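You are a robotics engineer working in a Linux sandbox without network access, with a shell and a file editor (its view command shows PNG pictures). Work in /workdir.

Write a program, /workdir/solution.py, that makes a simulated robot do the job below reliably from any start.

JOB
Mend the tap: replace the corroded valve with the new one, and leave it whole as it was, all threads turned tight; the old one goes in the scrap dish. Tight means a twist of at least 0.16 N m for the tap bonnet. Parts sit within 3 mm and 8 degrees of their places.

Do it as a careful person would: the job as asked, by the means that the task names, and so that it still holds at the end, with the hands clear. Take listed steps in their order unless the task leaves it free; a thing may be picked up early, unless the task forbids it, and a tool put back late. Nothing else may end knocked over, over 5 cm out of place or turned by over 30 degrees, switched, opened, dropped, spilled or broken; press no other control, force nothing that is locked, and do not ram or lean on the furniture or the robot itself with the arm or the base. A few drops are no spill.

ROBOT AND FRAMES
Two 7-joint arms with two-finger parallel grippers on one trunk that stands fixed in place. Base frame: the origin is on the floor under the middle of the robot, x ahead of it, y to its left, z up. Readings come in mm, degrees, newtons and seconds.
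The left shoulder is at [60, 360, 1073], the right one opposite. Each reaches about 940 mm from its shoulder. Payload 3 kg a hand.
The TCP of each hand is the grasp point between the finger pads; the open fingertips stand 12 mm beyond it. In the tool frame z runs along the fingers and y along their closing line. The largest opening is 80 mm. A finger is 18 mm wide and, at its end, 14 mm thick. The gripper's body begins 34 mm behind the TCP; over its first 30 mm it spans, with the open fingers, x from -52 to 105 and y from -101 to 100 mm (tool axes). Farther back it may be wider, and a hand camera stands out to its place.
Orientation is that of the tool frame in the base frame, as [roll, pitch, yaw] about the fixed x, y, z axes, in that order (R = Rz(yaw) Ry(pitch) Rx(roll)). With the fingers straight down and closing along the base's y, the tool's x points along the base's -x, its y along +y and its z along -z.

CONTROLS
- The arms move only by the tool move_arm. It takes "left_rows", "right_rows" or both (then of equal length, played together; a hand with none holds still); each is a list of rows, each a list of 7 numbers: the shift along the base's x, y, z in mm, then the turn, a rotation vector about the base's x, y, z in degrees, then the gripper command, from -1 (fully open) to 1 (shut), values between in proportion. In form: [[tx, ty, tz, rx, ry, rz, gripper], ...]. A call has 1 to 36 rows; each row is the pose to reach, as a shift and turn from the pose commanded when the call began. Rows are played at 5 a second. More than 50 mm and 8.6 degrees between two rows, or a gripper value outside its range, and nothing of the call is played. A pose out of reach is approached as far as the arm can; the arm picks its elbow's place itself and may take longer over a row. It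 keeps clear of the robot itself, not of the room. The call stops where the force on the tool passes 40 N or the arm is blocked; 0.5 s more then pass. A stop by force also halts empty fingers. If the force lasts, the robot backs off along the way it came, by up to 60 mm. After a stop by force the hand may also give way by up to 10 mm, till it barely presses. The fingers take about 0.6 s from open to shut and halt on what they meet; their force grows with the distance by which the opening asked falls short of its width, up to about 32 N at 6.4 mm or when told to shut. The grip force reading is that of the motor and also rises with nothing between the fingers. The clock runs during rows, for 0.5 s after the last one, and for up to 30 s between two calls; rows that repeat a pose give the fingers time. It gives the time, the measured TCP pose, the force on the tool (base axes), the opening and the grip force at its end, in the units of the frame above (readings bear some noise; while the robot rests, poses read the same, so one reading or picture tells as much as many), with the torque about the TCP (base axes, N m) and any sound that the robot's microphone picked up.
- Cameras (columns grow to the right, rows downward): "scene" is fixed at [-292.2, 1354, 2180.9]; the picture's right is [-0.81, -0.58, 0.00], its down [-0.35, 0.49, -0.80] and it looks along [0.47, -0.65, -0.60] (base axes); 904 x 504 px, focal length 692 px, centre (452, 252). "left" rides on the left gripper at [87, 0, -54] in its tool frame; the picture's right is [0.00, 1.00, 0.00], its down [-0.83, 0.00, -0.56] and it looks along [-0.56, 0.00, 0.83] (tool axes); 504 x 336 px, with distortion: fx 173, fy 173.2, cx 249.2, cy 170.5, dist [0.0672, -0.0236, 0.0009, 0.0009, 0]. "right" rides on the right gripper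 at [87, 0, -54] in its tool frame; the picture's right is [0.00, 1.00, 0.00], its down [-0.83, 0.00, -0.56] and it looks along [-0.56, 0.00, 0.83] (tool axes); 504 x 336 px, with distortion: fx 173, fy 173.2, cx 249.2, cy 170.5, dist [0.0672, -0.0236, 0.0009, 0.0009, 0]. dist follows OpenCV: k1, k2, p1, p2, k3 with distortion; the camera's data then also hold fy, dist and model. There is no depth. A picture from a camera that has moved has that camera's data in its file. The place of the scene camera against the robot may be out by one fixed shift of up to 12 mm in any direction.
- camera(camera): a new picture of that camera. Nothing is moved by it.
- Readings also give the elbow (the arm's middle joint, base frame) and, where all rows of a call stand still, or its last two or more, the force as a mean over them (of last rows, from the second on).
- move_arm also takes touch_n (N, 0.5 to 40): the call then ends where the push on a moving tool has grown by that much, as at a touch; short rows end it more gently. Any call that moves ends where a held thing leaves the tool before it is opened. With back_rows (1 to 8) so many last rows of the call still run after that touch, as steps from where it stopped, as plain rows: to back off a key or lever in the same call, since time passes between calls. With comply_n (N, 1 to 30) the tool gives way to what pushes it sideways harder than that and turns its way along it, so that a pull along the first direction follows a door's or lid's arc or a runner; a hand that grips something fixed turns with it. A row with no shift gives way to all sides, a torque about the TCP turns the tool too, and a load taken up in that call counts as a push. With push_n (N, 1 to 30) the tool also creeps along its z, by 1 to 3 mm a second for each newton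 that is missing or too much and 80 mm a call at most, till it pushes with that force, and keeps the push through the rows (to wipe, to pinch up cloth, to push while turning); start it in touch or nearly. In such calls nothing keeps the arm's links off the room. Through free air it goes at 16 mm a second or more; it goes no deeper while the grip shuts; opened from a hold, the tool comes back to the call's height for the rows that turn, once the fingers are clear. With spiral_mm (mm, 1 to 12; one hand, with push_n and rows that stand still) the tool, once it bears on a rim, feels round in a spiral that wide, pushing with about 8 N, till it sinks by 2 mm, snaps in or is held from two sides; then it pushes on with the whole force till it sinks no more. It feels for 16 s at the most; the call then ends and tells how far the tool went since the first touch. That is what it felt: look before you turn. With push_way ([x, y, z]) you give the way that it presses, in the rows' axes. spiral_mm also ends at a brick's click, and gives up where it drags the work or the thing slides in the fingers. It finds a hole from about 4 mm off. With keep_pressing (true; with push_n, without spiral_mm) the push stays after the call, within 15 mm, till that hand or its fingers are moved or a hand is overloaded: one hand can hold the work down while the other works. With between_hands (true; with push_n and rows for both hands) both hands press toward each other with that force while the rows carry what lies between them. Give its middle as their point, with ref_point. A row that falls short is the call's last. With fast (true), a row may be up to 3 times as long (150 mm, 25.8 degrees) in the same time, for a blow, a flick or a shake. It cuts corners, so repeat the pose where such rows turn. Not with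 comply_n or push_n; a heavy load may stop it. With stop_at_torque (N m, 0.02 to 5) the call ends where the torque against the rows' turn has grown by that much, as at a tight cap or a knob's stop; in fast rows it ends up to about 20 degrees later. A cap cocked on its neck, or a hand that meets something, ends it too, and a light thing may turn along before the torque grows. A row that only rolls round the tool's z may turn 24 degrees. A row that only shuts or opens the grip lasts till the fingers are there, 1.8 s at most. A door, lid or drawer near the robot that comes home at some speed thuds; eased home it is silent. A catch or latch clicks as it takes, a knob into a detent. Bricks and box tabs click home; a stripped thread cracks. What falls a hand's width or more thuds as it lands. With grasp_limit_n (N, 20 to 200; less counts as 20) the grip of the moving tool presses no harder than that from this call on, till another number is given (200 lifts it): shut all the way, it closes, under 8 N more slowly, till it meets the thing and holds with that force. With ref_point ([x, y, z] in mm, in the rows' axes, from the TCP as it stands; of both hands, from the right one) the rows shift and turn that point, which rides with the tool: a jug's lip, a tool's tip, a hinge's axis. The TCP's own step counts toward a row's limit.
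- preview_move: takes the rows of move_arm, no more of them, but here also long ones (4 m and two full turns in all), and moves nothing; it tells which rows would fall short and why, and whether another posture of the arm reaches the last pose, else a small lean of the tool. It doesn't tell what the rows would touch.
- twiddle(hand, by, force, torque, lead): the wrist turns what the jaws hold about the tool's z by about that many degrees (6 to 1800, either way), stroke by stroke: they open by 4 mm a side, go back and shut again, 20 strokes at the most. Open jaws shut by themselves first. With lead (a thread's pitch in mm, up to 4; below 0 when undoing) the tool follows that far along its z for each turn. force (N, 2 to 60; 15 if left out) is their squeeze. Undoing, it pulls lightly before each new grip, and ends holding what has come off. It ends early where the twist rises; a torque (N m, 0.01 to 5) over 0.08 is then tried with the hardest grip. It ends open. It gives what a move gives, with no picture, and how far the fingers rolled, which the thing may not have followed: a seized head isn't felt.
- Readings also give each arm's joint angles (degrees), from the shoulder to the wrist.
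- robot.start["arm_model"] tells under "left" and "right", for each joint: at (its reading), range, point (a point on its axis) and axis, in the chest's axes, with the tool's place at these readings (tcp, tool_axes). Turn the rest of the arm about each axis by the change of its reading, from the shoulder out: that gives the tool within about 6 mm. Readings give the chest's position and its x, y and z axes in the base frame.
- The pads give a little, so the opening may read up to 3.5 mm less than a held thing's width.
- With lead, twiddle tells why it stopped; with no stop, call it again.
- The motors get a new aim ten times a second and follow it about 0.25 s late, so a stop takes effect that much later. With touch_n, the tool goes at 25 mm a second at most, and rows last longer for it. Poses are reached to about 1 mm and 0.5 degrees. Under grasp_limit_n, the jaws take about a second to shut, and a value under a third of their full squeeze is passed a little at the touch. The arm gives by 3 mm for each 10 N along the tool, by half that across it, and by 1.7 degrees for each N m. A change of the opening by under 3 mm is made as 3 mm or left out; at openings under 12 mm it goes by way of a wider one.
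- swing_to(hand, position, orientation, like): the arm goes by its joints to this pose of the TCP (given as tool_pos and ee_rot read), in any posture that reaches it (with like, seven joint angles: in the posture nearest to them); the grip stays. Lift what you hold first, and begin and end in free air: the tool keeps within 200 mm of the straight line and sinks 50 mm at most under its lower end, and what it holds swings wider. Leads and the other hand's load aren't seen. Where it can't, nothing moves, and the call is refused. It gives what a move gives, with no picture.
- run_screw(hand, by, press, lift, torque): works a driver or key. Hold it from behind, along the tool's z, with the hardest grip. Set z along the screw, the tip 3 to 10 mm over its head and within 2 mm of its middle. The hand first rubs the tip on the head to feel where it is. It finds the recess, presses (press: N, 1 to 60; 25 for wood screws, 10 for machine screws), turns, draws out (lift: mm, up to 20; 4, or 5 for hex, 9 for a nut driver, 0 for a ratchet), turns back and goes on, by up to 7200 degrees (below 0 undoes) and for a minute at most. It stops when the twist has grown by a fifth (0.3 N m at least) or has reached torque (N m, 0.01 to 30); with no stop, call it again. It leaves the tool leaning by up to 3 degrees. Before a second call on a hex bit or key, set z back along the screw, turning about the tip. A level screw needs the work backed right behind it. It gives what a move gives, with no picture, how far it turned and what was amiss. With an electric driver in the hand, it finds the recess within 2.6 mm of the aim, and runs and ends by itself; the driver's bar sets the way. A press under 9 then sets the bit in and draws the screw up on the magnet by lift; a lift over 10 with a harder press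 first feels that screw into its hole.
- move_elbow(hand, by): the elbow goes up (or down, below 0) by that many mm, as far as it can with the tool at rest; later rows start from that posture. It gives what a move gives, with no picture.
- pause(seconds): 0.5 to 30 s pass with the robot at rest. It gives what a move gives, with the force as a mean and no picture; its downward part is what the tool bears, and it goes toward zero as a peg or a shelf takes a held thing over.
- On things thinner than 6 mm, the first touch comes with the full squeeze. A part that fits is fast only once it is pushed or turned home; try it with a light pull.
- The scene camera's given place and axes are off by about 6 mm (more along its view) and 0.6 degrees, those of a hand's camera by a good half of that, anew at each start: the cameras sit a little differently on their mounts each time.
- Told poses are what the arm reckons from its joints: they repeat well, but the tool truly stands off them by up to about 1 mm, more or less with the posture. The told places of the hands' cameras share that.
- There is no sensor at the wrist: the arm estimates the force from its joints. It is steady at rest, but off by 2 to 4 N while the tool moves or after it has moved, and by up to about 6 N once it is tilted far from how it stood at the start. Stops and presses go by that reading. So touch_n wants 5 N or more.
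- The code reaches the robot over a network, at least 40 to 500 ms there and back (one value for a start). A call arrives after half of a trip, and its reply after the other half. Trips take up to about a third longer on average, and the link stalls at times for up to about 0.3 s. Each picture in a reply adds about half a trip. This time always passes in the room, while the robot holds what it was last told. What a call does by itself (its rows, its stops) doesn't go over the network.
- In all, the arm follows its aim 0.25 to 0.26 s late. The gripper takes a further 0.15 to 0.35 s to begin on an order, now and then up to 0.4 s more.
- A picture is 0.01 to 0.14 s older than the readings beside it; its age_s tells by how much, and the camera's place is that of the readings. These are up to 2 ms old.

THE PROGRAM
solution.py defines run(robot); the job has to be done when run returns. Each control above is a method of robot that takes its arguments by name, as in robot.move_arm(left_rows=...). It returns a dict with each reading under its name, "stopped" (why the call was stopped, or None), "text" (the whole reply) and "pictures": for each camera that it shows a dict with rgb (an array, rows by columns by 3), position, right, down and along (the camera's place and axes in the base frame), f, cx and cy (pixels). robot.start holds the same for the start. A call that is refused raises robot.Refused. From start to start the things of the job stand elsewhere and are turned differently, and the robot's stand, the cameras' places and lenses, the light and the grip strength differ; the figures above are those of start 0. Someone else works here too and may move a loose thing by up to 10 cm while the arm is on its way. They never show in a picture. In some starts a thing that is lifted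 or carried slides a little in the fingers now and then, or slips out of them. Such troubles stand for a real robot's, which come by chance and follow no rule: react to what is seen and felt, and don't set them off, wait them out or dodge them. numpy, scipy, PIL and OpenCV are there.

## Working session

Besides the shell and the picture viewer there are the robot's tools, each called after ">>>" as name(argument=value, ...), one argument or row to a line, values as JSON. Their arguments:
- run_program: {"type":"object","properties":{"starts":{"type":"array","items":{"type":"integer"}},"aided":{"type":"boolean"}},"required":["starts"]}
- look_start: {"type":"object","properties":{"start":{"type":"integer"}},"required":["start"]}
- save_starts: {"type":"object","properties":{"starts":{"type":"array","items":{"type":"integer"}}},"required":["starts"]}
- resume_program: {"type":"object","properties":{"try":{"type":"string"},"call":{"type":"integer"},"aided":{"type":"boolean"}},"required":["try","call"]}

Start 0 reads:
time: 0.0
left_tool_pos: [474.9, 221.9, 1052.6]
left_ee_rot: [180.0, 0.0, -180.0]
left_wrist_force: [0.0, 0.0, 0.0]
left_torque: [0.0, 0.0, 0.0]
left_finger_gap: 79.9
left_finger_force: 0.1
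left_joint angles: [10.0, -18.0, 8.0, 140.7, 3.0, 57.1, 16.1]
left_elbow: [39.0, 352.1, 1399.0]
right_tool_pos: [546.9, -150.7, 1156.8]
right_ee_rot: [-180.0, 0.0, -180.0]
right_wrist_force: [0.0, 0.0, 0.0]
right_torque: [0.0, 0.0, 0.0]
right_finger_gap: 79.9
right_finger_force: 0.0
right_joint angles: [17.4, -5.7, 5.6, 112.5, 0.6, 73.3, 22.8]
right_elbow: [105.0, -337.1, 1395.9]
chest position: [0.0, 0.1, 1073.0]
chest axes: [[1.0, -0.0002, 0.0], [0.0002, 1.0, 0.0], [0.0, 0.0, 1.0]]
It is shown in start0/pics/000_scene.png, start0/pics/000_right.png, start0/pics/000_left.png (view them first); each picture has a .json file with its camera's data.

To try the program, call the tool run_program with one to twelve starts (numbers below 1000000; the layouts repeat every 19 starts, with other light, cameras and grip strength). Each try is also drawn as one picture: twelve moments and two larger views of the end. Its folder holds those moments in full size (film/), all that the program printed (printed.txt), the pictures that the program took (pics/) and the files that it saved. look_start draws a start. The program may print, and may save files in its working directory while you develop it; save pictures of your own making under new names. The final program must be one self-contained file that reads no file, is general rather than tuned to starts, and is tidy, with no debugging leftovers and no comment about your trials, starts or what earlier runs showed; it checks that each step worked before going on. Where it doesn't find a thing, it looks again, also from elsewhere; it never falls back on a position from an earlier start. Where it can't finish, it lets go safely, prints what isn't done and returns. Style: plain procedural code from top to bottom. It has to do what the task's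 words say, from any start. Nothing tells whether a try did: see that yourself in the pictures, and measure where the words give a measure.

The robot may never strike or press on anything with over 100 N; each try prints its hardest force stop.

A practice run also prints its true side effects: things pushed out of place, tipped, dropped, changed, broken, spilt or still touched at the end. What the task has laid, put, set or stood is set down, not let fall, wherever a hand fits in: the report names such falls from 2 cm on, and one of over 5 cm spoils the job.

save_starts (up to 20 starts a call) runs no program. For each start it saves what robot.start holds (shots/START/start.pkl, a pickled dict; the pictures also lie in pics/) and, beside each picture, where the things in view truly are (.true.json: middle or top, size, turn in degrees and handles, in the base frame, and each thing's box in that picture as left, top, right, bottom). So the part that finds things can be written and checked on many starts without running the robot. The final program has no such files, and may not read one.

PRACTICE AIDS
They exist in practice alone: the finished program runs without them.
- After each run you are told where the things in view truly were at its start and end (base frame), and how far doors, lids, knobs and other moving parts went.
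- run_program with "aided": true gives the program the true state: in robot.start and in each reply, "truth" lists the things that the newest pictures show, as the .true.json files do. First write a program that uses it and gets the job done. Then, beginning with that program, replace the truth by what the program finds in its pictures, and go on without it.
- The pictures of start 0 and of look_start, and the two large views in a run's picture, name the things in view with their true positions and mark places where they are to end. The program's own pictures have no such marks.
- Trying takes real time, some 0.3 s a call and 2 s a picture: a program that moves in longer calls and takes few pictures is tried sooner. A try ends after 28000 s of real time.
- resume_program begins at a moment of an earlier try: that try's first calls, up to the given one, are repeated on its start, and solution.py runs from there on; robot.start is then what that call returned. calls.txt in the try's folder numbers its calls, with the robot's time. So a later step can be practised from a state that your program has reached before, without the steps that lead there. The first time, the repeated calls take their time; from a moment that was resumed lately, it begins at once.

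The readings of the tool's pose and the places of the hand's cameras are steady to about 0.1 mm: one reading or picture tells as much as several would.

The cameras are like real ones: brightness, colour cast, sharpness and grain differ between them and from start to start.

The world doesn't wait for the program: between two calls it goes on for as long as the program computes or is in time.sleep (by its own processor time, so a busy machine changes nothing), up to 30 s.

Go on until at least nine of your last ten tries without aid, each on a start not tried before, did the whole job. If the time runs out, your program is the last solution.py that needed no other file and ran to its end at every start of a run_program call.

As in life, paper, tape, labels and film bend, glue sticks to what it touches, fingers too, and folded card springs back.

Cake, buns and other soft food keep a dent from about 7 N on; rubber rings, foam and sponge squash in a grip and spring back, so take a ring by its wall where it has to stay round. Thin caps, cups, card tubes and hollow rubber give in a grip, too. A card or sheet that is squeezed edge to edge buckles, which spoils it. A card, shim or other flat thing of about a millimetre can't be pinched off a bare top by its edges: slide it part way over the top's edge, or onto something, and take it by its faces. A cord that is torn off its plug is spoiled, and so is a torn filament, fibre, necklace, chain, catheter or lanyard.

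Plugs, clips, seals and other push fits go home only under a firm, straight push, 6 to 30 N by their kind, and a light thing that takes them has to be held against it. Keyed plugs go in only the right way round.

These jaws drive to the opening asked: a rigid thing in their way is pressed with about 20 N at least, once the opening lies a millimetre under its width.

```bash
cd /workdir; ls -laR . | head -50; cat start0/pics/*.json; nproc; free -g; python3 -V; pip list 2>/dev/null
```

```text
.:
total 16
drwxr-xr-x  4 agent agent 4096 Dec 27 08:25 .
drwxr-xr-x 22 root  root  4096 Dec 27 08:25 ..
drwxr-xr-x  2 agent agent 4096 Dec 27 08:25 pics
drwxr-xr-x  3 agent agent 4096 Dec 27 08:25 start0

./pics:
total 8
drwxr-xr-x 2 agent agent 4096 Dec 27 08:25 .
drwxr-xr-x 4 agent agent 4096 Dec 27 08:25 ..

./start0:
total 12
drwxr-xr-x 3 agent agent 4096 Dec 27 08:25 .
drwxr-xr-x 4 agent agent 4096 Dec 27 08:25 ..
drwxr-xr-x 2 agent agent 4096 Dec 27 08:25 pics

./start0/pics:
total 1232
drwxr-xr-x 2 agent agent   4096 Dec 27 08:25 .
drwxr-xr-x 3 agent agent   4096 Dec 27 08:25 ..
-rw-r--r-- 1 agent agent    270 Jan  1  1970 000_left.json
-rw-r--r-- 1 agent agent 225111 Jan  1  1970 000_left.png
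-rw-r--r-- 1 agent agent    272 Jan  1  1970 000_right.json
-rw-r--r-- 1 agent agent 214741 Jan  1  1970 000_right.png
-rw-r--r-- 1 agent agent    197 Jan  1  1970 000_scene.json
-rw-r--r-- 1 agent agent 796217 Jan  1  1970 000_scene.png
{"position": [388.5, 222.4, 1105.8], "right": [0.0005, 1.0, 0.0012], "down": [0.8268, -0.0011, 0.5625], "along": [0.5625, 0.0007, -0.8268], "f": 173.0, "cx": 249.2, "cy": 170.5, "fy": 173.2, "dist": [0.0672, -0.0236, 0.0009, 0.0009, 0], "model": "radial", "age_s": 0.08}{"position": [460.6, -151.1, 1211.0], "right": [0.0016, 1.0, 0.0014], "down": [0.8275, -0.0021, 0.5615], "along": [0.5615, 0.0003, -0.8275], "f": 173.0, "cx": 249.2, "cy": 170.5, "fy": 173.2, "dist": [0.0672, -0.0236, 0.0009, 0.0009, 0], "model": "radial", "age_s": 0.095}{"position": [-292.2, 1354.0, 2180.9], "right": [-0.8142, -0.5805, 0.0], "down": [-0.3476, 0.4875, -0.8009], "along": [0.465, -0.6521, -0.5988], "f": 692.4, "cx": 452.0, "cy": 252.0, "age_s": 0.08}2
               total        used        free      shared  buff/cache   available
Mem:               3           0           3           0           0           3
Swap:              0           0           0
Python 3.13.15
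```

View /workdir/start0/pics/000_scene.png

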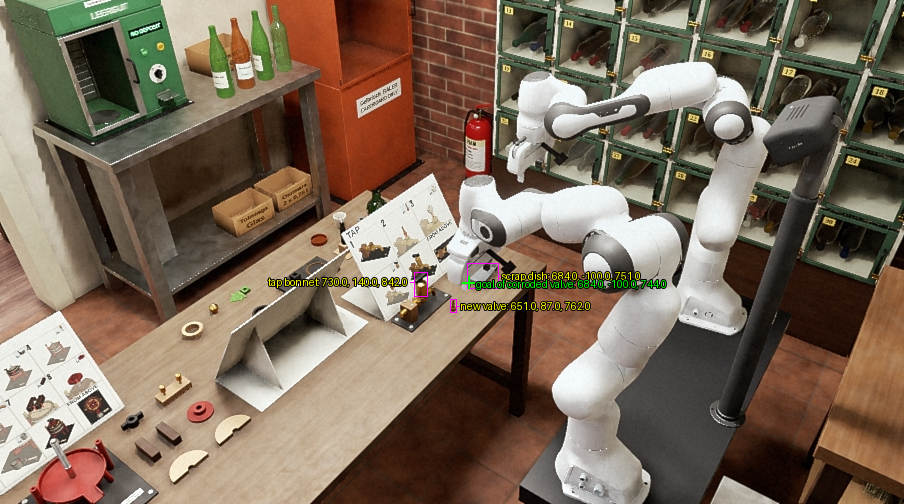

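View /workdir/start0/pics/000_right.png

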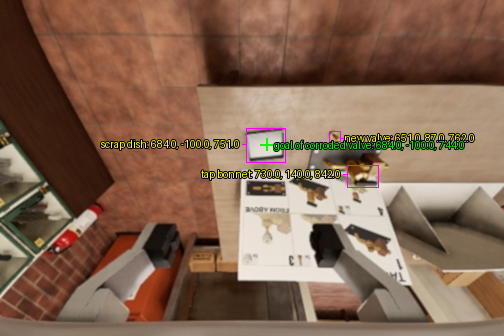

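View /workdir/start0/pics/000_left.png

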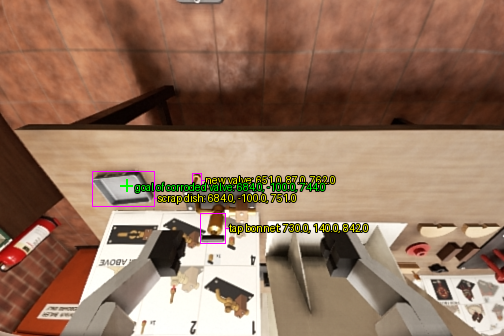

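>>> save_starts(
  starts=[0,1,2,3,4,5,6,7,8,9,10,11,12,13,14,15,16,17,18],
)

```text
shots/0: start.pkl, pics/000_scene.true.json, pics/000_right.true.json, pics/000_left.true.json
shots/1: start.pkl, pics/000_scene.true.json, pics/000_right.true.json, pics/000_left.true.json
shots/2: start.pkl, pics/000_scene.true.json, pics/000_right.true.json, pics/000_left.true.json
shots/3: start.pkl, pics/000_scene.true.json, pics/000_right.true.json, pics/000_left.true.json
shots/4: start.pkl, pics/000_scene.true.json, pics/000_right.true.json, pics/000_left.true.json
shots/5: start.pkl, pics/000_scene.true.json, pics/000_right.true.json, pics/000_left.true.json
shots/6: start.pkl, pics/000_scene.true.json, pics/000_right.true.json, pics/000_left.true.json
shots/7: start.pkl, pics/000_scene.true.json, pics/000_right.true.json, pics/000_left.true.json
shots/8: start.pkl, pics/000_scene.true.json, pics/000_right.true.json, pics/000_left.true.json
shots/9: start.pkl, pics/000_scene.true.json, pics/000_right.true.json, pics/000_left.true.json
shots/10: start.pkl, pics/000_scene.true.json, pics/000_right.true.json, pics/000_left.true.json
shots/11: start.pkl, pics/000_scene.true.json, pics/000_right.true.json, pics/000_left.true.json
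shots/12: start.pkl, pics/000_scene.true.json, pics/000_right.true.json, pics/000_left.true.json
shots/13: start.pkl, pics/000_scene.true.json, pics/000_right.true.json, pics/000_left.true.json
shots/14: start.pkl, pics/000_scene.true.json, pics/000_right.true.json, pics/000_left.true.json
shots/15: start.pkl, pics/000_scene.true.json, pics/000_right.true.json, pics/000_left.true.json
shots/16: start.pkl, pics/000_scene.true.json, pics/000_right.true.json, pics/000_left.true.json
shots/17: start.pkl, pics/000_scene.true.json, pics/000_right.true.json, pics/000_left.true.json
shots/18: start.pkl, pics/000_scene.true.json, pics/000_right.true.json, pics/000_left.true.json
```

```bash
cd /workdir; ls -R shots/0; cat shots/0/pics/*.true.json; python3 -c "
import pickle
d=pickle.load(open('shots/0/start.pkl','rb'))
for k,v in d.items():
    if k=='pictures':
        for c,p in v.items(): print(c,{a:(b if a!='rgb' else b.shape) for a,b in p.items()})
    else: print(k,':',v)
"
```

```text
shots/0:
pics
start.pkl

shots/0/pics:
000_left.json
000_left.png
000_left.true.json
000_right.json
000_right.png
000_right.true.json
000_scene.json
000_scene.png
000_scene.true.json
{"time_s": 0.0, "things": [{"name": "new valve", "centre": [651.0, 87.0, 762.0], "size": [17.0, 17.0, 44.0], "yaw": -177.0, "tilt": 0, "foot_top_z": [740.0, 784.0], "box": [192, 173, 201, 188]}, {"name": "tap bonnet", "centre": [730.0, 140.0, 842.0], "size": [52.0, 36.0, 64.0], "yaw": -90.0, "tilt": 0, "foot_top_z": [810.0, 874.0], "box": [200, 213, 225, 243]}, {"name": "scrap", "top": [684.0, -100.0, 744.0], "size": [104.0, 84.0], "yaw": -83.0}, {"name": "scrap dish", "centre": [684.0, -100.0, 751.0], "size": [110.0, 90.0, 22.0], "yaw": -83.0, "tilt": 0, "foot_top_z": [740.0, 762.0], "box": [92, 171, 154, 206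]}]}{"time_s": 0.0, "things": [{"name": "new valve", "centre": [651.0, 87.0, 762.0], "size": [17.0, 17.0, 44.0], "yaw": -177.0, "tilt": 0, "foot_top_z": [740.0, 784.0], "box": [329, 131, 340, 141]}, {"name": "tap bonnet", "centre": [730.0, 140.0, 842.0], "size": [52.0, 36.0, 64.0], "yaw": -90.0, "tilt": 0, "foot_top_z": [810.0, 874.0], "box": [347, 165, 378, 187]}, {"name": "scrap", "top": [684.0, -100.0, 744.0], "size": [104.0, 84.0], "yaw": -83.0}, {"name": "scrap dish", "centre": [684.0, -100.0, 751.0], "size": [110.0, 90.0, 22.0], "yaw": -83.0, "tilt": 0, "foot_top_z": [740.0, 762.0], "box": [246, 128, 285, 162]}]}{"time_s": 0.0, "things": [{"name": "new valve", "centre": [651.0, 87.0, 762.0], "size": [17.0, 17.0, 44.0], "yaw": -177.0, "tilt": 0, "foot_top_z": [740.0, 784.0], "box": [450, 299, 456, 312]}, {"name": "tap bonnet", "centre": [730.0, 140.0, 842.0], "size": [52.0, 36.0, 64.0], "yaw": -90.0, "tilt": 0, "foot_top_z": [810.0, 874.0], "box": [414, 272, 427, 296]}, {"name": "scrap", "top": [684.0, -100.0, 744.0], "size": [104.0, 84.0], "yaw": -83.0}, {"name": "scrap dish", "centre": [684.0, -100.0, 751.0], "size": [110.0, 90.0, 22.0], "yaw": -83.0, "tilt": 0, "foot_top_z": [740.0, 762.0], "box": [467, 263, 498, 288]}]}stopped : None
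text : time: 0.0
left_tool_pos: [474.9, 221.9, 1052.6]
left_ee_rot: [180.0, 0.0, -180.0]
left_wrist_force: [0.0, 0.0, 0.0]
left_torque: [0.0, 0.0, 0.0]
left_finger_gap: 79.9
left_finger_force: 0.1
left_joint angles: [10.0, -18.0, 8.0, 140.7, 3.0, 57.1, 16.1]
left_elbow: [39.0, 352.1, 1399.0]
right_tool_pos: [546.9, -150.7, 1156.8]
right_ee_rot: [-180.0, 0.0, -180.0]
right_wrist_force: [0.0, 0.0, 0.0]
right_torque: [0.0, 0.0, 0.0]
right_finger_gap: 79.9
right_finger_force: 0.0
right_joint angles: [17.4, -5.7, 5.6, 112.5, 0.6, 73.3, 22.8]
right_elbow: [105.0, -337.1, 1395.9]
chest position: [0.0, 0.1, 1073.0]
chest axes: [[1.0, -0.0002, 0.0], [0.0002, 1.0, 0.0], [0.0, 0.0, 1.0]]
time : 0.0
left_tool_pos : [474.9, 221.9, 1052.6]
left_ee_rot : [180.0, 0.0, -180.0]
left_wrist_force : [0.0, 0.0, 0.0]
left_torque : [0.0, 0.0, 0.0]
left_finger_gap : 79.9
left_finger_force : 0.1
left_joint angles : [10.0, -18.0, 8.0, 140.7, 3.0, 57.1, 16.1]
left_elbow : [39.0, 352.1, 1399.0]
right_tool_pos : [546.9, -150.7, 1156.8]
right_ee_rot : [-180.0, 0.0, -180.0]
right_wrist_force : [0.0, 0.0, 0.0]
right_torque : [0.0, 0.0, 0.0]
right_finger_gap : 79.9
right_finger_force : 0.0
right_joint angles : [17.4, -5.7, 5.6, 112.5, 0.6, 73.3, 22.8]
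right_elbow : [105.0, -337.1, 1395.9]
chest position : [0.0, 0.1, 1073.0]
chest axes : [[1.0, -0.0002, 0.0], [0.0002, 1.0, 0.0], [0.0, 0.0, 1.0]]
scene {'position': array([-292.2, 1354. , 2180.9]), 'right': array([-0.8142, -0.5805,  0.    ]), 'down': array([-0.3476,  0.4875, -0.8009]), 'along': array([ 0.465 , -0.6521, -0.5988]), 'f': 692.4, 'cx': 452.0, 'cy': 252.0, 'age_s': 0.08, 'rgb': (504, 904, 3)}
right {'position': array([ 460.6, -151.1, 1211. ]), 'right': array([0.0016, 1.    , 0.0014]), 'down': array([ 0.8275, -0.0021,  0.5615]), 'along': array([ 5.615e-01,  3.000e-04, -8.275e-01]), 'f': 173.0, 'cx': 249.2, 'cy': 170.5, 'fy': 173.2, 'dist': array([ 0.0672, -0.0236,  0.0009,  0.0009,  0.    ]), 'model': 'radial', 'age_s': 0.095, 'rgb': (336, 504, 3)}
left {'position': array([ 388.5,  222.4, 1105.8]), 'right': array([5.0e-04, 1.0e+00, 1.2e-03]), 'down': array([ 0.8268, -0.0011,  0.5625]), 'along': array([ 5.625e-01,  7.000e-04, -8.268e-01]), 'f': 173.0, 'cx': 249.2, 'cy': 170.5, 'fy': 173.2, 'dist': array([ 0.0672, -0.0236,  0.0009,  0.0009,  0.    ]), 'model': 'radial', 'age_s': 0.08, 'rgb': (336, 504, 3)}
arm_model : {'left': {'at': [10.03, -17.98, 8.03, 140.71, 2.96, 57.1, 16.09], 'range': [[-164.0, 164.0], [-99.0, 99.0], [-164.0, 164.0], [6.0, 174.0], [-164.0, 164.0], [-33.0, 179.0], [-209.0, 119.0]], 'point': [[60.0, 360.0, 0.0], [60.0, 360.0, 0.0], [-36.0, 377.0, 300.6], [38.5, 352.1, 325.8], [390.2, 246.4, 186.7], [390.2, 246.4, 186.7], [474.8, 222.0, 79.7]], 'axis': [[0.0, 0.0, -1.0], [0.1741, 0.9847, 0.0], [0.3039, -0.0537, -0.9512], [0.3032, 0.952, 0.0431], [-0.8072, 0.2325, 0.5425], [0.2766, 0.961, -0.0003], [-0.0007, 0.0005, 1.0]], 'slides': [False, False, False, False, False, False, False], 'tcp': [474.9, 221.9, -20.3], 'tool_axes': [[-1.0, -0.0005, -0.0007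], [-0.0005, 1.0, -0.0005], [0.0007, -0.0005, -1.0]]}, 'right': {'at': [17.43, -5.73, 5.56, 112.47, 0.59, 73.26, 22.82], 'range': [[-164.0, 164.0], [-99.0, 99.0], [-164.0, 164.0], [6.0, 174.0], [-164.0, 164.0], [-33.0, 179.0], [-209.0, 119.0]], 'point': [[60.0, -360.0, 0.0], [60.0, -360.0, 0.0], [29.9, -369.5, 314.4], [105.4, -337.3, 322.6], [466.0, -184.9, 290.8], [466.0, -184.9, 290.8], [547.1, -150.8, 183.8]], 'axis': [[0.0, 0.0, 1.0], [-0.2995, 0.9541, 0.0], [-0.0953, -0.0299, 0.995], [-0.3902, 0.9207, -0.0097], [0.8827, 0.371, -0.2885], [-0.3874, 0.9219, 0.0002], [-0.0005, 0.0, -1.0]], 'slides': [False, False, False, False, False, False, False], 'tcp': [547.0, -150.8, 83.8], 'tool_axes': [[-1.0, 0.0004, 0.0005], [0.0004, 1.0, 0.0], [-0.0005, 0.0, -1.0]]}}
```

```bash
cd /workdir; python3 -c "
import pickle,json
for s in range(19):
    d=pickle.load(open(f'shots/{s}/start.pkl','rb'))
    th={}
    for c in ['scene','left','right']:
        for t in json.load(open(f'shots/{s}/pics/000_{c}.true.json'))['things']:
            th.setdefault(t['name'],[t,''])[1]+=c[0]
    print(s,'L',d['left_tool_pos'],d['left_ee_rot'],'R',d['right_tool_pos'],d['right_ee_rot'],d['chest position'], d['pictures']['scene']['position'],d['pictures']['left']['f'],d['pictures']['right']['f'])
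    for n,(t,c) in th.items():
        if n!='scrap': print('    ',n,t.get('centre'),t['size'],t['yaw'],t.get('foot_top_z'),c)
"
python3 -c "
from PIL import Image
import pickle
for c,n in [('scene',2),('left',4),('right',4)]:
    ims=[Image.fromarray(pickle.load(open(f'/workdir/shots/{s}/start.pkl','rb'))['pictures'][c]['rgb']) for s in range(19)]
    w,h=ims[0].size
    per=n*(3 if c=='scene' else 5)
    for k in range(0,19,per):
        sub=ims[k:k+per]
        M=Image.new('RGB',(w*n,h*((len(sub)+n-1)//n)))
        for i,im in enumerate(sub): M.paste(im,(w*(i%n),h*(i//n)))
        M.save(f'/workdir/pics/m_{c}_{k}.png')
"; ls pics
```

```text
0 L [474.9, 221.9, 1052.6] [180.0, 0.0, -180.0] R [546.9, -150.7, 1156.8] [-180.0, 0.0, -180.0] [0.0, 0.1, 1073.0] [-292.2 1354.  2180.9] 173.0 173.0
     new valve [651.0, 87.0, 762.0] [17.0, 17.0, 44.0] -177.0 [740.0, 784.0] slr
     tap bonnet [730.0, 140.0, 842.0] [52.0, 36.0, 64.0] -90.0 [810.0, 874.0] slr
     scrap dish [684.0, -100.0, 751.0] [110.0, 90.0, 22.0] -83.0 [740.0, 762.0] slr
1 L [571.7, 341.1, 1090.9] [-180.0, 0.0, 180.0] R [604.0, -219.3, 1134.3] [-180.0, -0.1, -180.0] [0.1, 0.1, 1072.9] [ 138.3 -839.9 1491.2] 173.0 173.0
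     new valve [590.0, -20.0, 762.0] [17.0, 17.0, 44.0] 103.0 [740.0, 784.0] slr
     tap bonnet [730.0, 140.0, 842.0] [52.0, 36.0, 64.0] -90.0 [810.0, 874.0] slr
     scrap dish [753.0, -70.0, 751.0] [110.0, 90.0, 22.0] -88.0 [740.0, 762.0] slr
2 L [487.6, 273.2, 1065.5] [180.0, 0.1, -180.0] R [664.7, -129.2, 1060.3] [180.0, -0.1, 180.0] [-0.0, -0.1, 1073.0] [ 334.7 -498.1 1423.1] 173.0 173.0
     new valve [546.0, 11.0, 762.0] [17.0, 17.0, 44.0] 55.0 [740.0, 784.0] slr
     tap bonnet [680.0, 190.0, 842.0] [52.0, 36.0, 64.0] -90.0 [810.0, 874.0] slr
     scrap dish [710.0, -80.0, 751.0] [110.0, 90.0, 22.0] -90.0 [740.0, 762.0] slr
     tap leaflet [890.0, 82.0, 873.0] [420.0, 193.0, 265.0] -93.0 [740.0, 1005.0] slr
3 L [557.3, 277.0, 1061.6] [180.0, 0.0, -180.0] R [556.5, -124.4, 1064.6] [180.0, 0.0, -180.0] [0.1, -0.1, 1073.0] [  83.5 -614.4 1319. ] 173.0 173.0
     new valve [451.0, 114.0, 762.0] [17.0, 17.0, 44.0] 153.0 [740.0, 784.0] slr
     tap bonnet [380.0, 90.0, 842.0] [52.0, 36.0, 64.0] -90.0 [810.0, 874.0] slr
     tap leaflet [587.0, -23.0, 873.0] [420.0, 193.0, 265.0] -87.0 [740.0, 1005.0] slr
     siphon leaflet [571.0, 440.0, 873.0] [420.0, 193.0, 265.0] 90.0 [740.0, 1005.0] slr
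     siphon flask [770.0, -160.0, 823.0] [80.0, 76.0, 154.0] -90.0 [746.0, 900.0] slr
     scrap dish [410.0, -180.0, 751.0] [110.0, 90.0, 22.0] -90.0 [740.0, 762.0] slr
     parts holder [770.0, -78.0, 768.0] [235.0, 70.0, 56.0] 90.0 [740.0, 796.0] slr
     siphon foot [770.0, 190.0, 768.0] [190.0, 110.0, 56.0] 90.0 [740.0, 796.0] slr
     ring arm [760.0, 424.0, 746.0] [135.0, 66.0, 12.0] 90.0 [740.0, 752.0] slr
4 L [583.4, 356.5, 1152.4] [-180.0, 0.0, -180.0] R [611.8, -175.2, 1098.3] [-180.0, 0.0, -180.0] [0.1, 0.1, 1073.2] [  99.2    3.4 1584.6] 173.0 173.0
     new valve [628.0, -58.0, 762.0] [17.0, 17.0, 44.0] 116.0 [740.0, 784.0] slr
     tap bonnet [686.0, 78.0, 842.0] [52.0, 36.0, 64.0] -135.0 [810.0, 874.0] slr
     tap leaflet [701.0, -180.0, 873.0] [420.0, 193.0, 265.0] -137.0 [740.0, 1005.0] slr
     siphon flask [785.0, -375.0, 823.0] [80.0, 76.0, 154.0] -135.0 [746.0, 900.0] slr
     scrap dish [454.0, -57.0, 751.0] [110.0, 90.0, 22.0] -4.0 [740.0, 762.0] slr
5 L [597.2, 294.9, 1070.5] [-180.0, 0.0, 180.0] R [581.7, -187.4, 1081.7] [180.0, 0.0, 180.0] [0.1, -0.1, 1073.2] [ 226.8  613.7 1368.1] 173.0 173.0
     new valve [590.0, 8.0, 762.0] [17.0, 17.0, 44.0] -74.0 [740.0, 784.0] slr
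     tap bonnet [630.0, 140.0, 842.0] [52.0, 36.0, 64.0] -90.0 [810.0, 874.0] slr
     scrap dish [660.0, -130.0, 751.0] [110.0, 90.0, 22.0] -90.0 [740.0, 762.0] slr
     siphon leaflet [821.0, 490.0, 873.0] [420.0, 193.0, 265.0] 90.0 [740.0, 1005.0] slr
     tap leaflet [843.0, 7.0, 873.0] [420.0, 193.0, 265.0] -88.0 [740.0, 1005.0] slr
6 L [516.4, 240.7, 1125.3] [180.0, 0.0, -180.0] R [638.9, -167.1, 1108.1] [-180.0, 0.0, -180.0] [-0.2, 0.1, 1073.1] [ 110.2 -945.8 2001.2] 173.0 173.0
     new valve [605.0, 56.0, 762.0] [17.0, 17.0, 44.0] -168.0 [740.0, 784.0] slr
     tap bonnet [730.0, 140.0, 842.0] [52.0, 36.0, 64.0] -90.0 [810.0, 874.0] slr
     scrap dish [684.0, -120.0, 751.0] [110.0, 90.0, 22.0] -63.0 [740.0, 762.0] slr
     tap leaflet [883.0, 17.0, 873.0] [420.0, 193.0, 265.0] -85.0 [740.0, 1005.0] slr
7 L [545.3, 371.6, 1121.3] [-180.0, 0.0, -179.9] R [522.0, -184.6, 1097.7] [180.0, 0.0, 180.0] [-0.1, 0.0, 1072.9] [ 390.7  -47.8 1710.3] 173.0 173.0
     new valve [535.0, 99.0, 762.0] [17.0, 17.0, 44.0] -25.0 [740.0, 784.0] slr
     tap bonnet [680.0, 140.0, 842.0] [52.0, 36.0, 64.0] -90.0 [810.0, 874.0] slr
     scrap dish [647.0, -111.0, 751.0] [110.0, 90.0, 22.0] -171.0 [740.0, 762.0] slr
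8 L [465.2, 309.8, 1141.1] [180.0, 0.0, 180.0] R [589.5, -203.3, 1157.9] [-180.0, 0.0, -180.0] [-0.0, 0.1, 1073.1] [ 427.1   20.6 1716.2] 173.0 173.0
     new valve [671.0, 29.0, 762.0] [17.0, 17.0, 44.0] -166.0 [740.0, 784.0] slr
     tap bonnet [730.0, 140.0, 842.0] [52.0, 36.0, 64.0] -90.0 [810.0, 874.0] slr
     scrap dish [715.0, -75.0, 751.0] [110.0, 90.0, 22.0] -44.0 [740.0, 762.0] slr
9 L [573.7, 282.3, 1138.5] [180.0, 0.0, 180.0] R [627.2, -219.0, 1123.6] [180.0, 0.0, -180.0] [-0.0, 0.1, 1073.0] [ 316.3  658.2 1326.4] 173.0 173.0
     new valve [600.0, 52.0, 762.0] [17.0, 17.0, 44.0] -92.0 [740.0, 784.0] slr
     tap bonnet [730.0, 140.0, 842.0] [52.0, 36.0, 64.0] -90.0 [810.0, 874.0] slr
     scrap dish [658.0, -116.0, 751.0] [110.0, 90.0, 22.0] 177.0 [740.0, 762.0] slr
     tap leaflet [880.0, -36.0, 873.0] [420.0, 193.0, 265.0] -90.0 [740.0, 1005.0] slr
10 L [414.8, 308.6, 1087.0] [180.0, 0.0, -180.0] R [606.1, -104.4, 1143.4] [180.0, 0.0, 180.0] [-0.1, -0.1, 1072.8] [ 461.8  712.3 1361.5] 173.0 173.0
     new valve [733.0, 13.0, 762.0] [17.0, 17.0, 44.0] 146.0 [740.0, 784.0] slr
     tap bonnet [680.0, 190.0, 842.0] [52.0, 36.0, 64.0] -90.0 [810.0, 874.0] slr
     scrap dish [710.0, -80.0, 751.0] [110.0, 90.0, 22.0] -90.0 [740.0, 762.0] slr
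11 L [470.5, 209.1, 1154.5] [-180.0, 0.0, 179.9] R [515.7, -163.6, 1090.5] [180.0, 0.0, -180.0] [0.2, 0.2, 1072.8] [  87.   881.  2097.3] 173.0 173.0
     new valve [661.0, -2.0, 762.0] [17.0, 17.0, 44.0] 179.0 [740.0, 784.0] slr
     tap bonnet [730.0, 140.0, 842.0] [52.0, 36.0, 64.0] -90.0 [810.0, 874.0] slr
     scrap dish [760.0, -130.0, 751.0] [110.0, 90.0, 22.0] -90.0 [740.0, 762.0] slr
12 L [634.6, 265.5, 1136.7] [180.0, 0.0, -180.0] R [621.1, -214.5, 1155.5] [180.0, 0.1, 179.9] [-0.0, -0.1, 1072.8] [ 145.4 -238.1 1578.8] 173.0 173.0
     new valve [636.0, -163.0, 762.0] [17.0, 17.0, 44.0] -104.0 [740.0, 784.0] slr
     tap bonnet [630.0, 90.0, 842.0] [52.0, 36.0, 64.0] -90.0 [810.0, 874.0] slr
     siphon leaflet [821.0, 440.0, 873.0] [420.0, 193.0, 265.0] 90.0 [740.0, 1005.0] slr
     tap leaflet [815.0, -51.0, 873.0] [420.0, 193.0, 265.0] -100.0 [740.0, 1005.0] slr
13 L [597.4, 362.3, 1072.3] [180.0, 0.0, -180.0] R [496.3, -162.8, 1056.5] [-180.0, -0.1, -180.0] [-0.1, -0.1, 1072.9] [ 266.2  667.7 1318.9] 173.0 173.0
     new valve [784.0, 18.0, 762.0] [17.0, 17.0, 44.0] -134.0 [740.0, 784.0] slr
     tap bonnet [730.0, 140.0, 842.0] [52.0, 36.0, 64.0] -90.0 [810.0, 874.0] slr
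     scrap dish [760.0, -130.0, 751.0] [110.0, 90.0, 22.0] -90.0 [740.0, 762.0] slr
     siphon leaflet [921.0, 490.0, 873.0] [420.0, 193.0, 265.0] 90.0 [740.0, 1005.0] slr
14 L [566.3, 232.6, 1116.9] [-180.0, 0.0, -180.0] R [586.9, -186.9, 1118.7] [180.0, 0.1, 179.9] [0.1, -0.0, 1073.0] [ -24.1 -722.6 1608.9] 173.0 173.0
     new valve [537.0, -85.0, 762.0] [17.0, 17.0, 44.0] 64.0 [740.0, 784.0] slr
     tap bonnet [680.0, 90.0, 842.0] [52.0, 36.0, 64.0] -90.0 [810.0, 874.0] slr
     scrap dish [686.0, -96.0, 751.0] [110.0, 90.0, 22.0] 148.0 [740.0, 762.0] slr
     tap leaflet [881.0, -48.0, 873.0] [420.0, 193.0, 265.0] -89.0 [740.0, 1005.0] slr
15 L [535.5, 340.8, 1107.3] [180.0, 0.0, -180.0] R [634.7, -128.7, 1125.6] [-180.0, 0.0, 179.9] [-0.0, -0.0, 1073.1] [ 425.5  126.5 1672.8] 173.0 173.0
     new valve [607.0, -42.0, 762.0] [17.0, 17.0, 44.0] 121.0 [740.0, 784.0] slr
     tap bonnet [680.0, 240.0, 842.0] [52.0, 36.0, 64.0] -90.0 [810.0, 874.0] slr
     scrap dish [710.0, -30.0, 751.0] [110.0, 90.0, 22.0] -90.0 [740.0, 762.0] slr
16 L [565.9, 316.1, 1085.8] [-180.0, 0.0, 179.9] R [509.4, -176.6, 1080.8] [-179.9, 0.0, -179.9] [0.1, 0.1, 1073.2] [ 290.1 -777.2 1723.3] 173.0 173.0
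     new valve [644.0, 26.0, 762.0] [17.0, 17.0, 44.0] 169.0 [740.0, 784.0] slr
     tap bonnet [730.0, 90.0, 842.0] [52.0, 36.0, 64.0] -90.0 [810.0, 874.0] slr
     scrap dish [600.0, -75.0, 751.0] [110.0, 90.0, 22.0] 96.0 [740.0, 762.0] slr
17 L [586.1, 288.3, 1067.9] [180.0, 0.0, 180.0] R [501.6, -125.1, 1138.6] [179.9, 0.1, 180.0] [0.1, -0.2, 1072.9] [ 443.8 -558.7 1330.8] 173.0 173.0
     new valve [802.0, 59.0, 762.0] [17.0, 17.0, 44.0] 56.0 [740.0, 784.0] slr
     tap bonnet [730.0, 140.0, 842.0] [52.0, 36.0, 64.0] -90.0 [810.0, 874.0] slr
     scrap dish [664.0, -22.0, 751.0] [110.0, 90.0, 22.0] 58.0 [740.0, 762.0] slr
18 L [607.1, 196.8, 1054.8] [180.0, 0.0, 180.0] R [594.9, -300.4, 1079.5] [-180.0, 0.0, 180.0] [0.0, -0.1, 1073.0] [ 158.4 -898.7 1550.8] 173.0 173.0
     new valve [569.0, -143.0, 762.0] [17.0, 17.0, 44.0] 129.0 [740.0, 784.0] slr
     tap bonnet [680.0, 90.0, 842.0] [52.0, 36.0, 64.0] -90.0 [810.0, 874.0] slr
     scrap dish [710.0, -180.0, 751.0] [110.0, 90.0, 22.0] -90.0 [740.0, 762.0] slr
     siphon leaflet [871.0, 440.0, 873.0] [420.0, 193.0, 265.0] 90.0 [740.0, 1005.0] slr
     tap leaflet [875.0, -79.0, 873.0] [420.0, 193.0, 265.0] -90.0 [740.0, 1005.0] slr
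m_left_0.png
m_right_0.png
m_scene_0.png
m_scene_12.png
m_scene_18.png
m_scene_6.png
```

View /workdir/pics/m_scene_0.png

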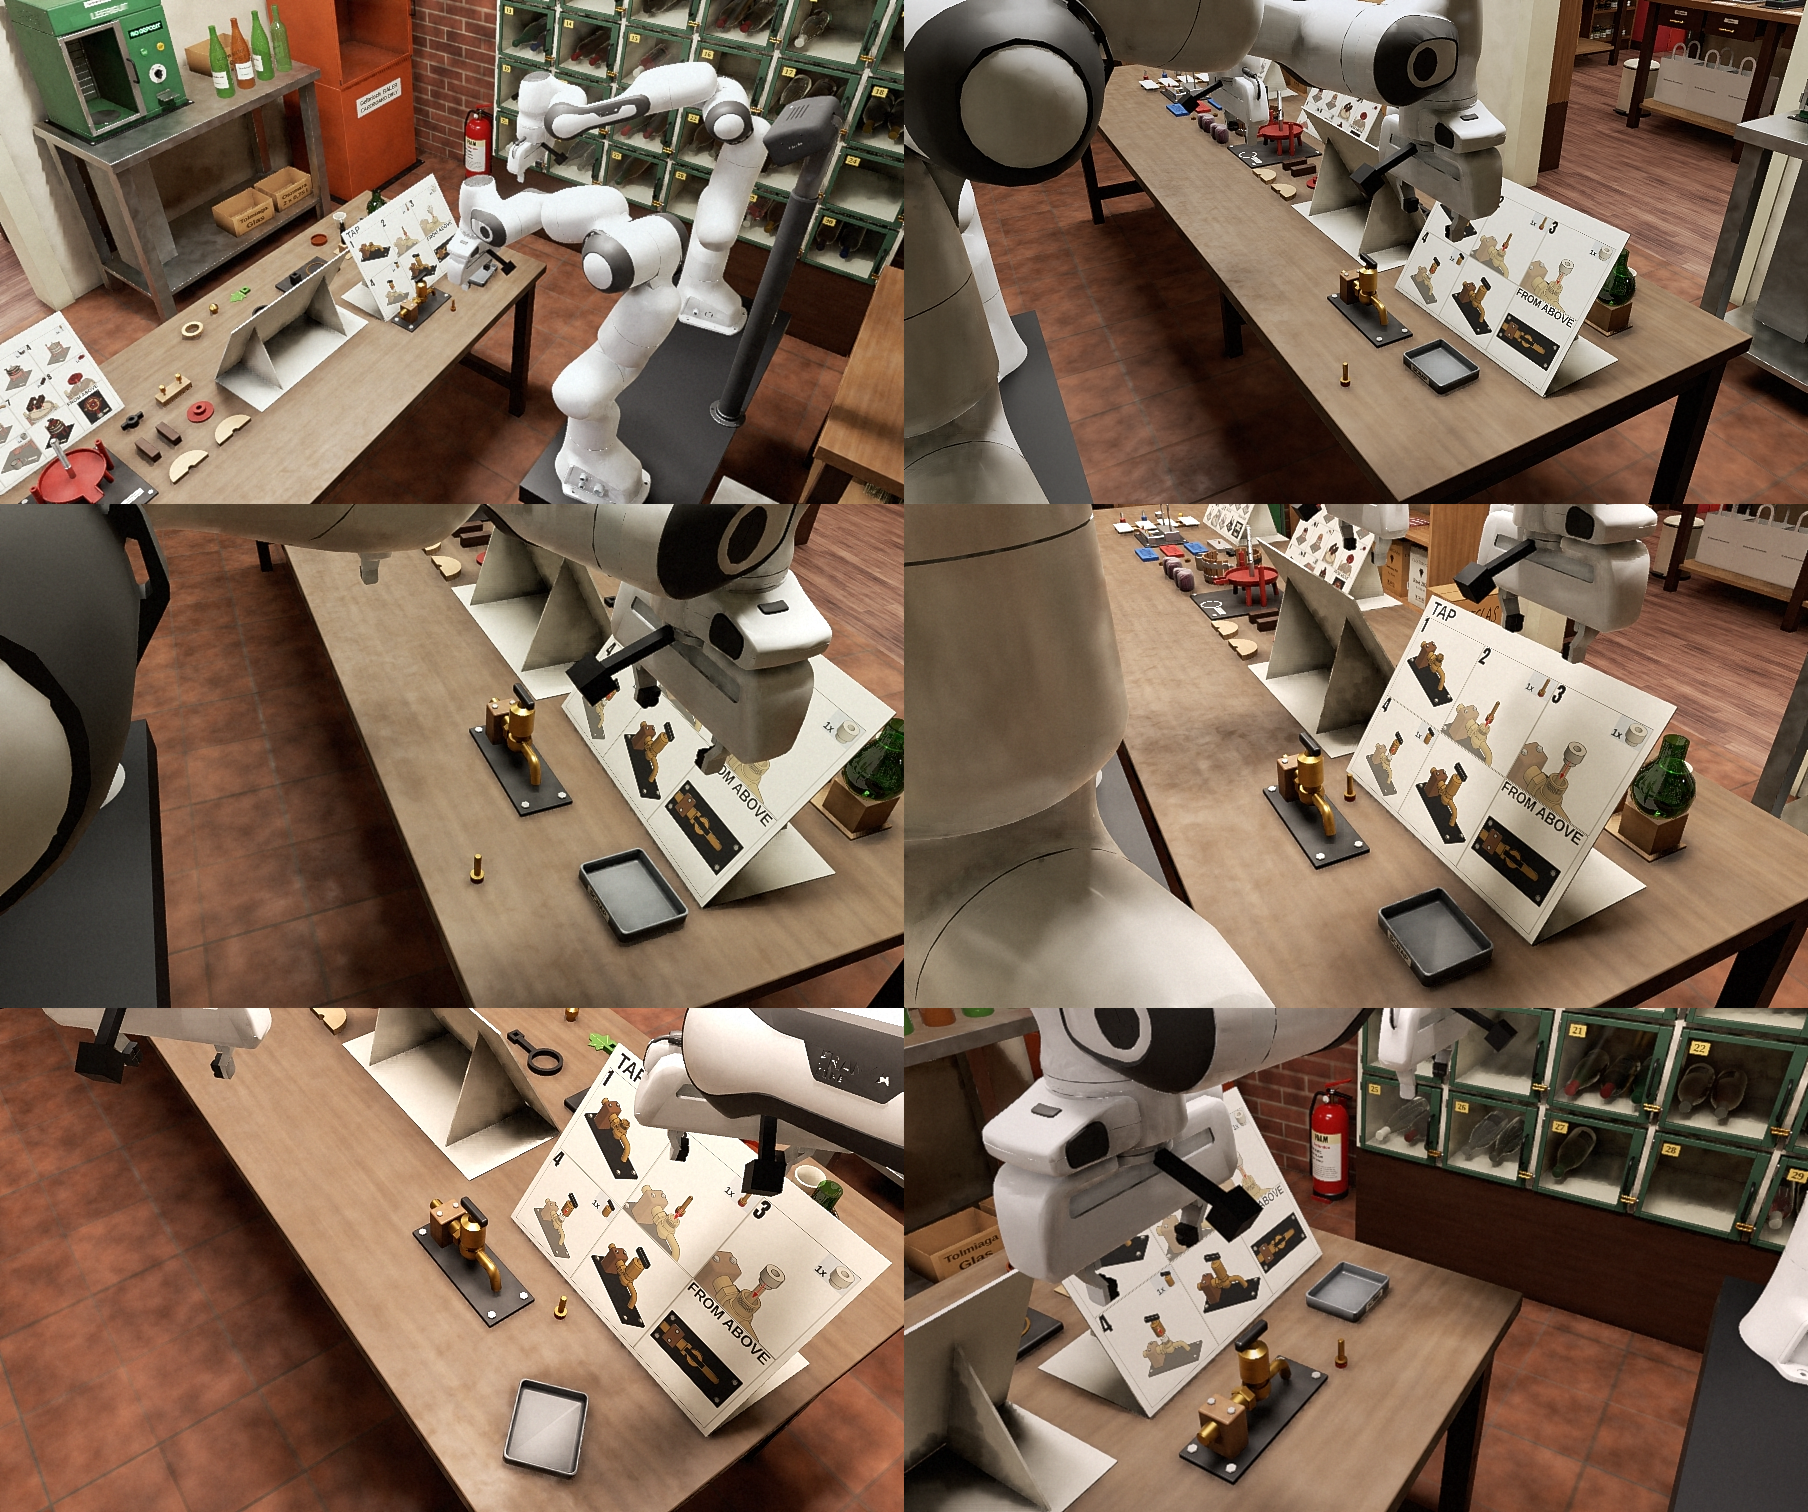

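View /workdir/pics/m_left_0.png

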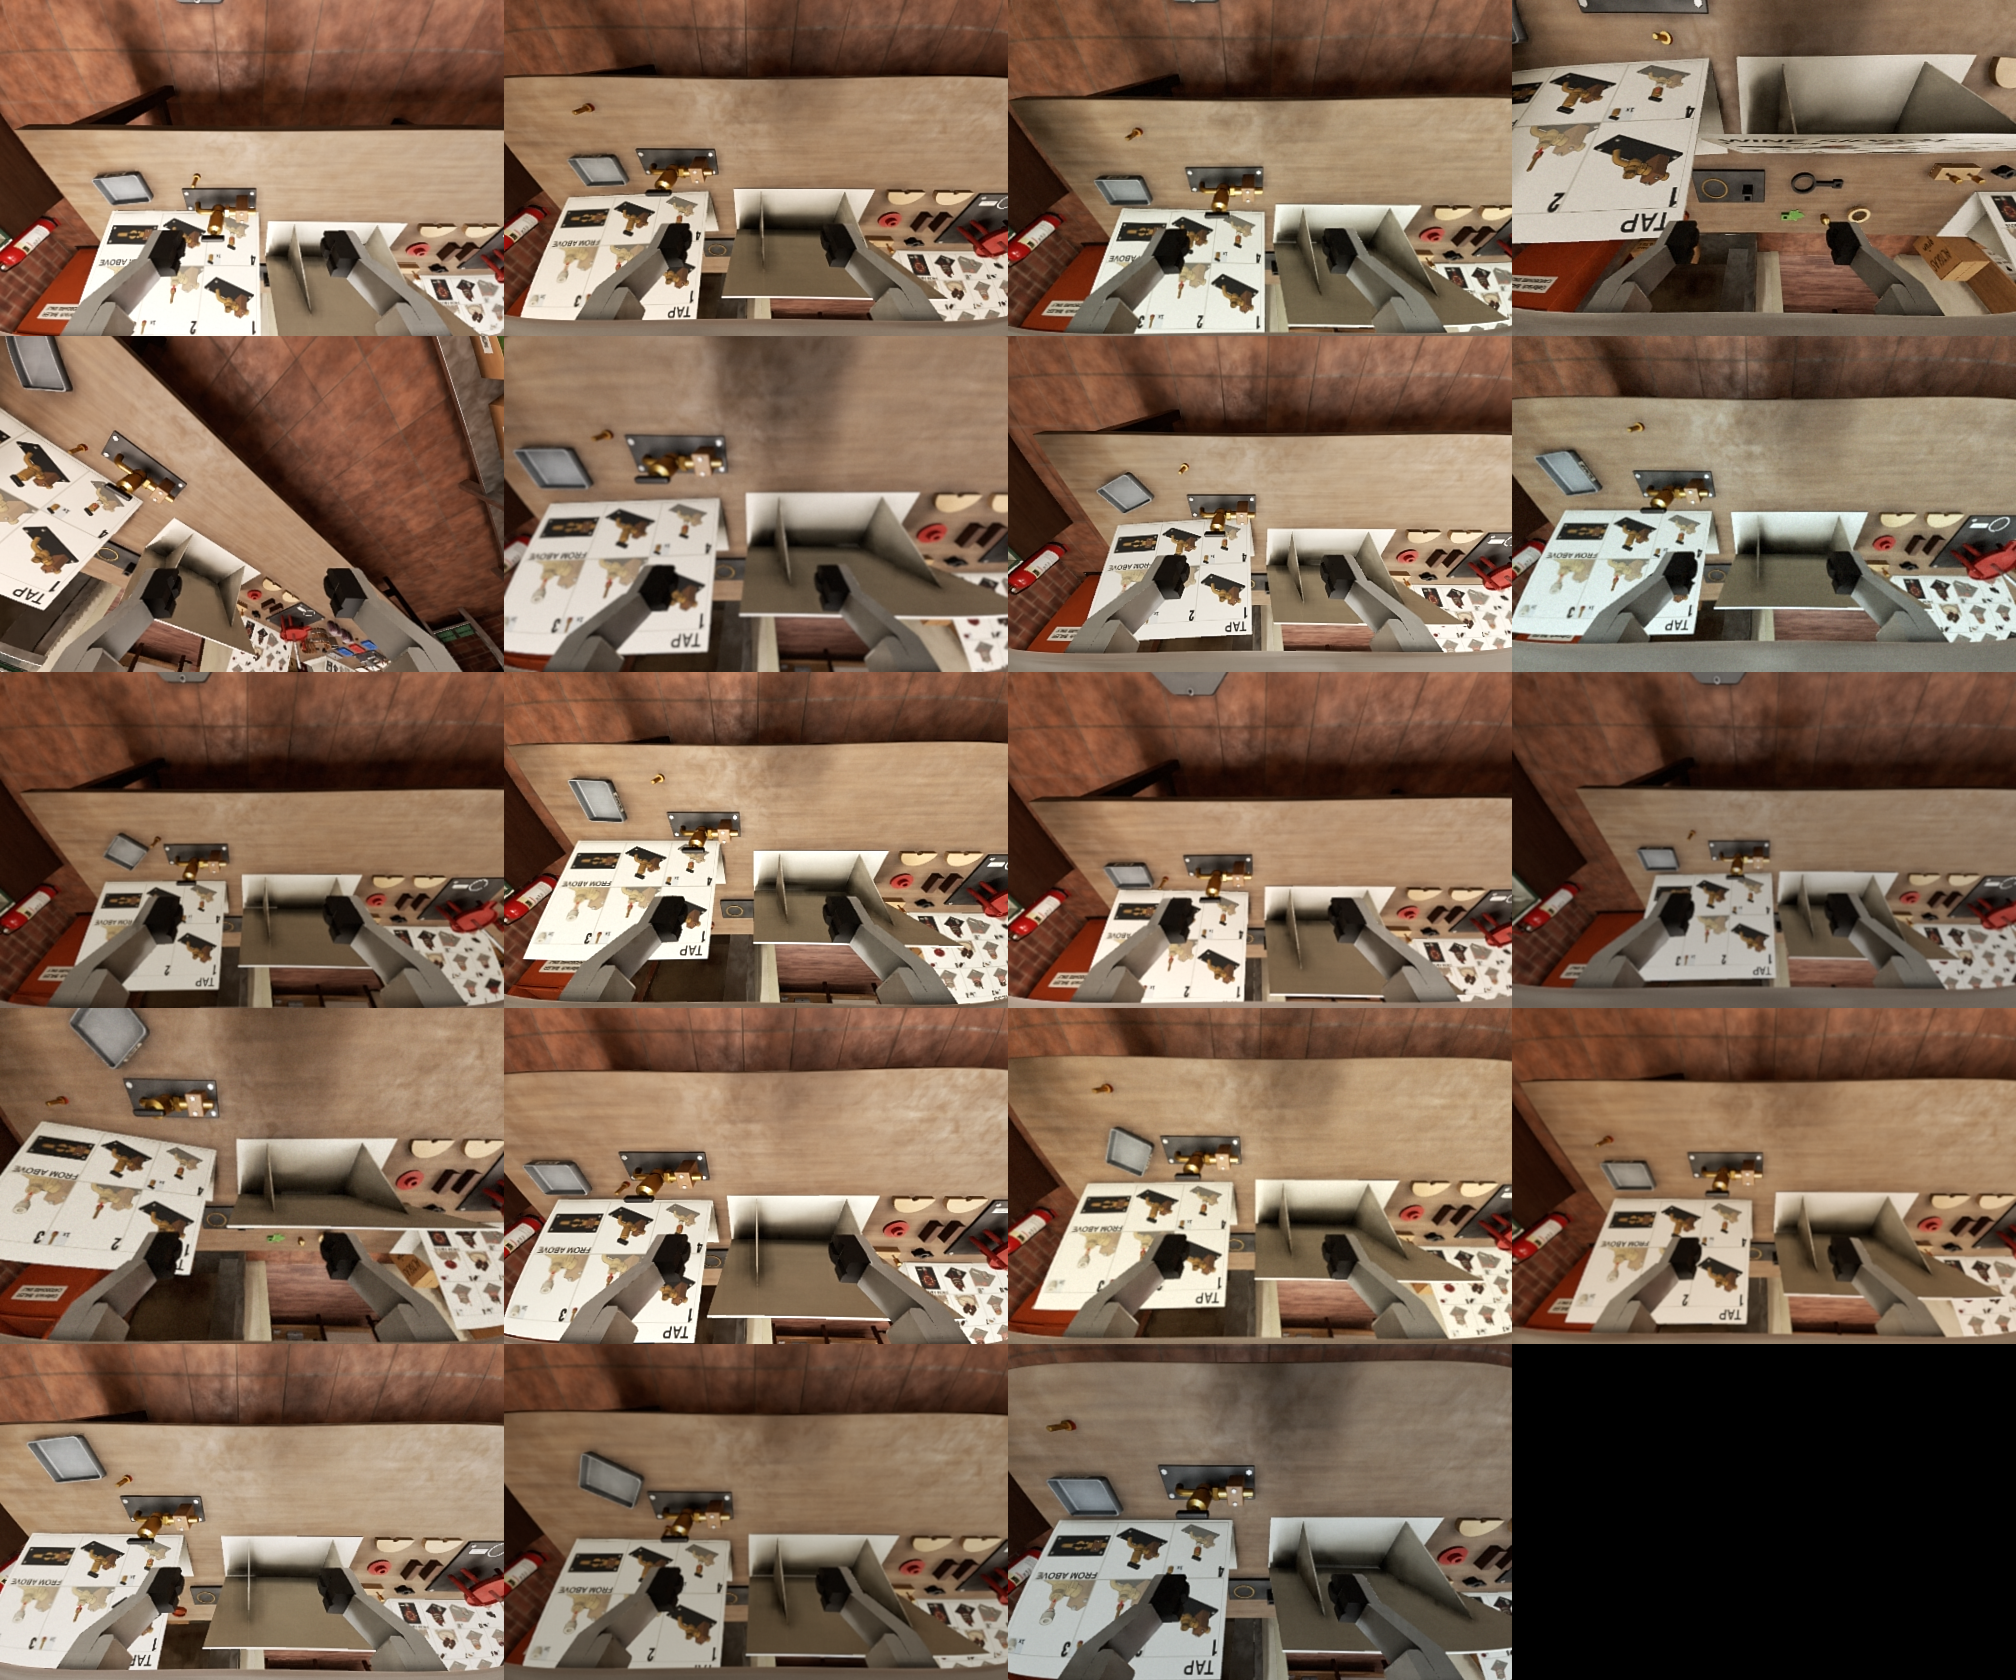

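```bash
cd /workdir; python3 -c "
from PIL import Image
import pickle
def g(s,c): return Image.fromarray(pickle.load(open(f'/workdir/shots/{s}/start.pkl','rb'))['pictures'][c]['rgb'])
a=g(3,'scene').crop((340,80,800,450)).resize((460*4,370*4),Image.LANCZOS); a.save('pics/z1.png')
"
```

```text
(no output)
```

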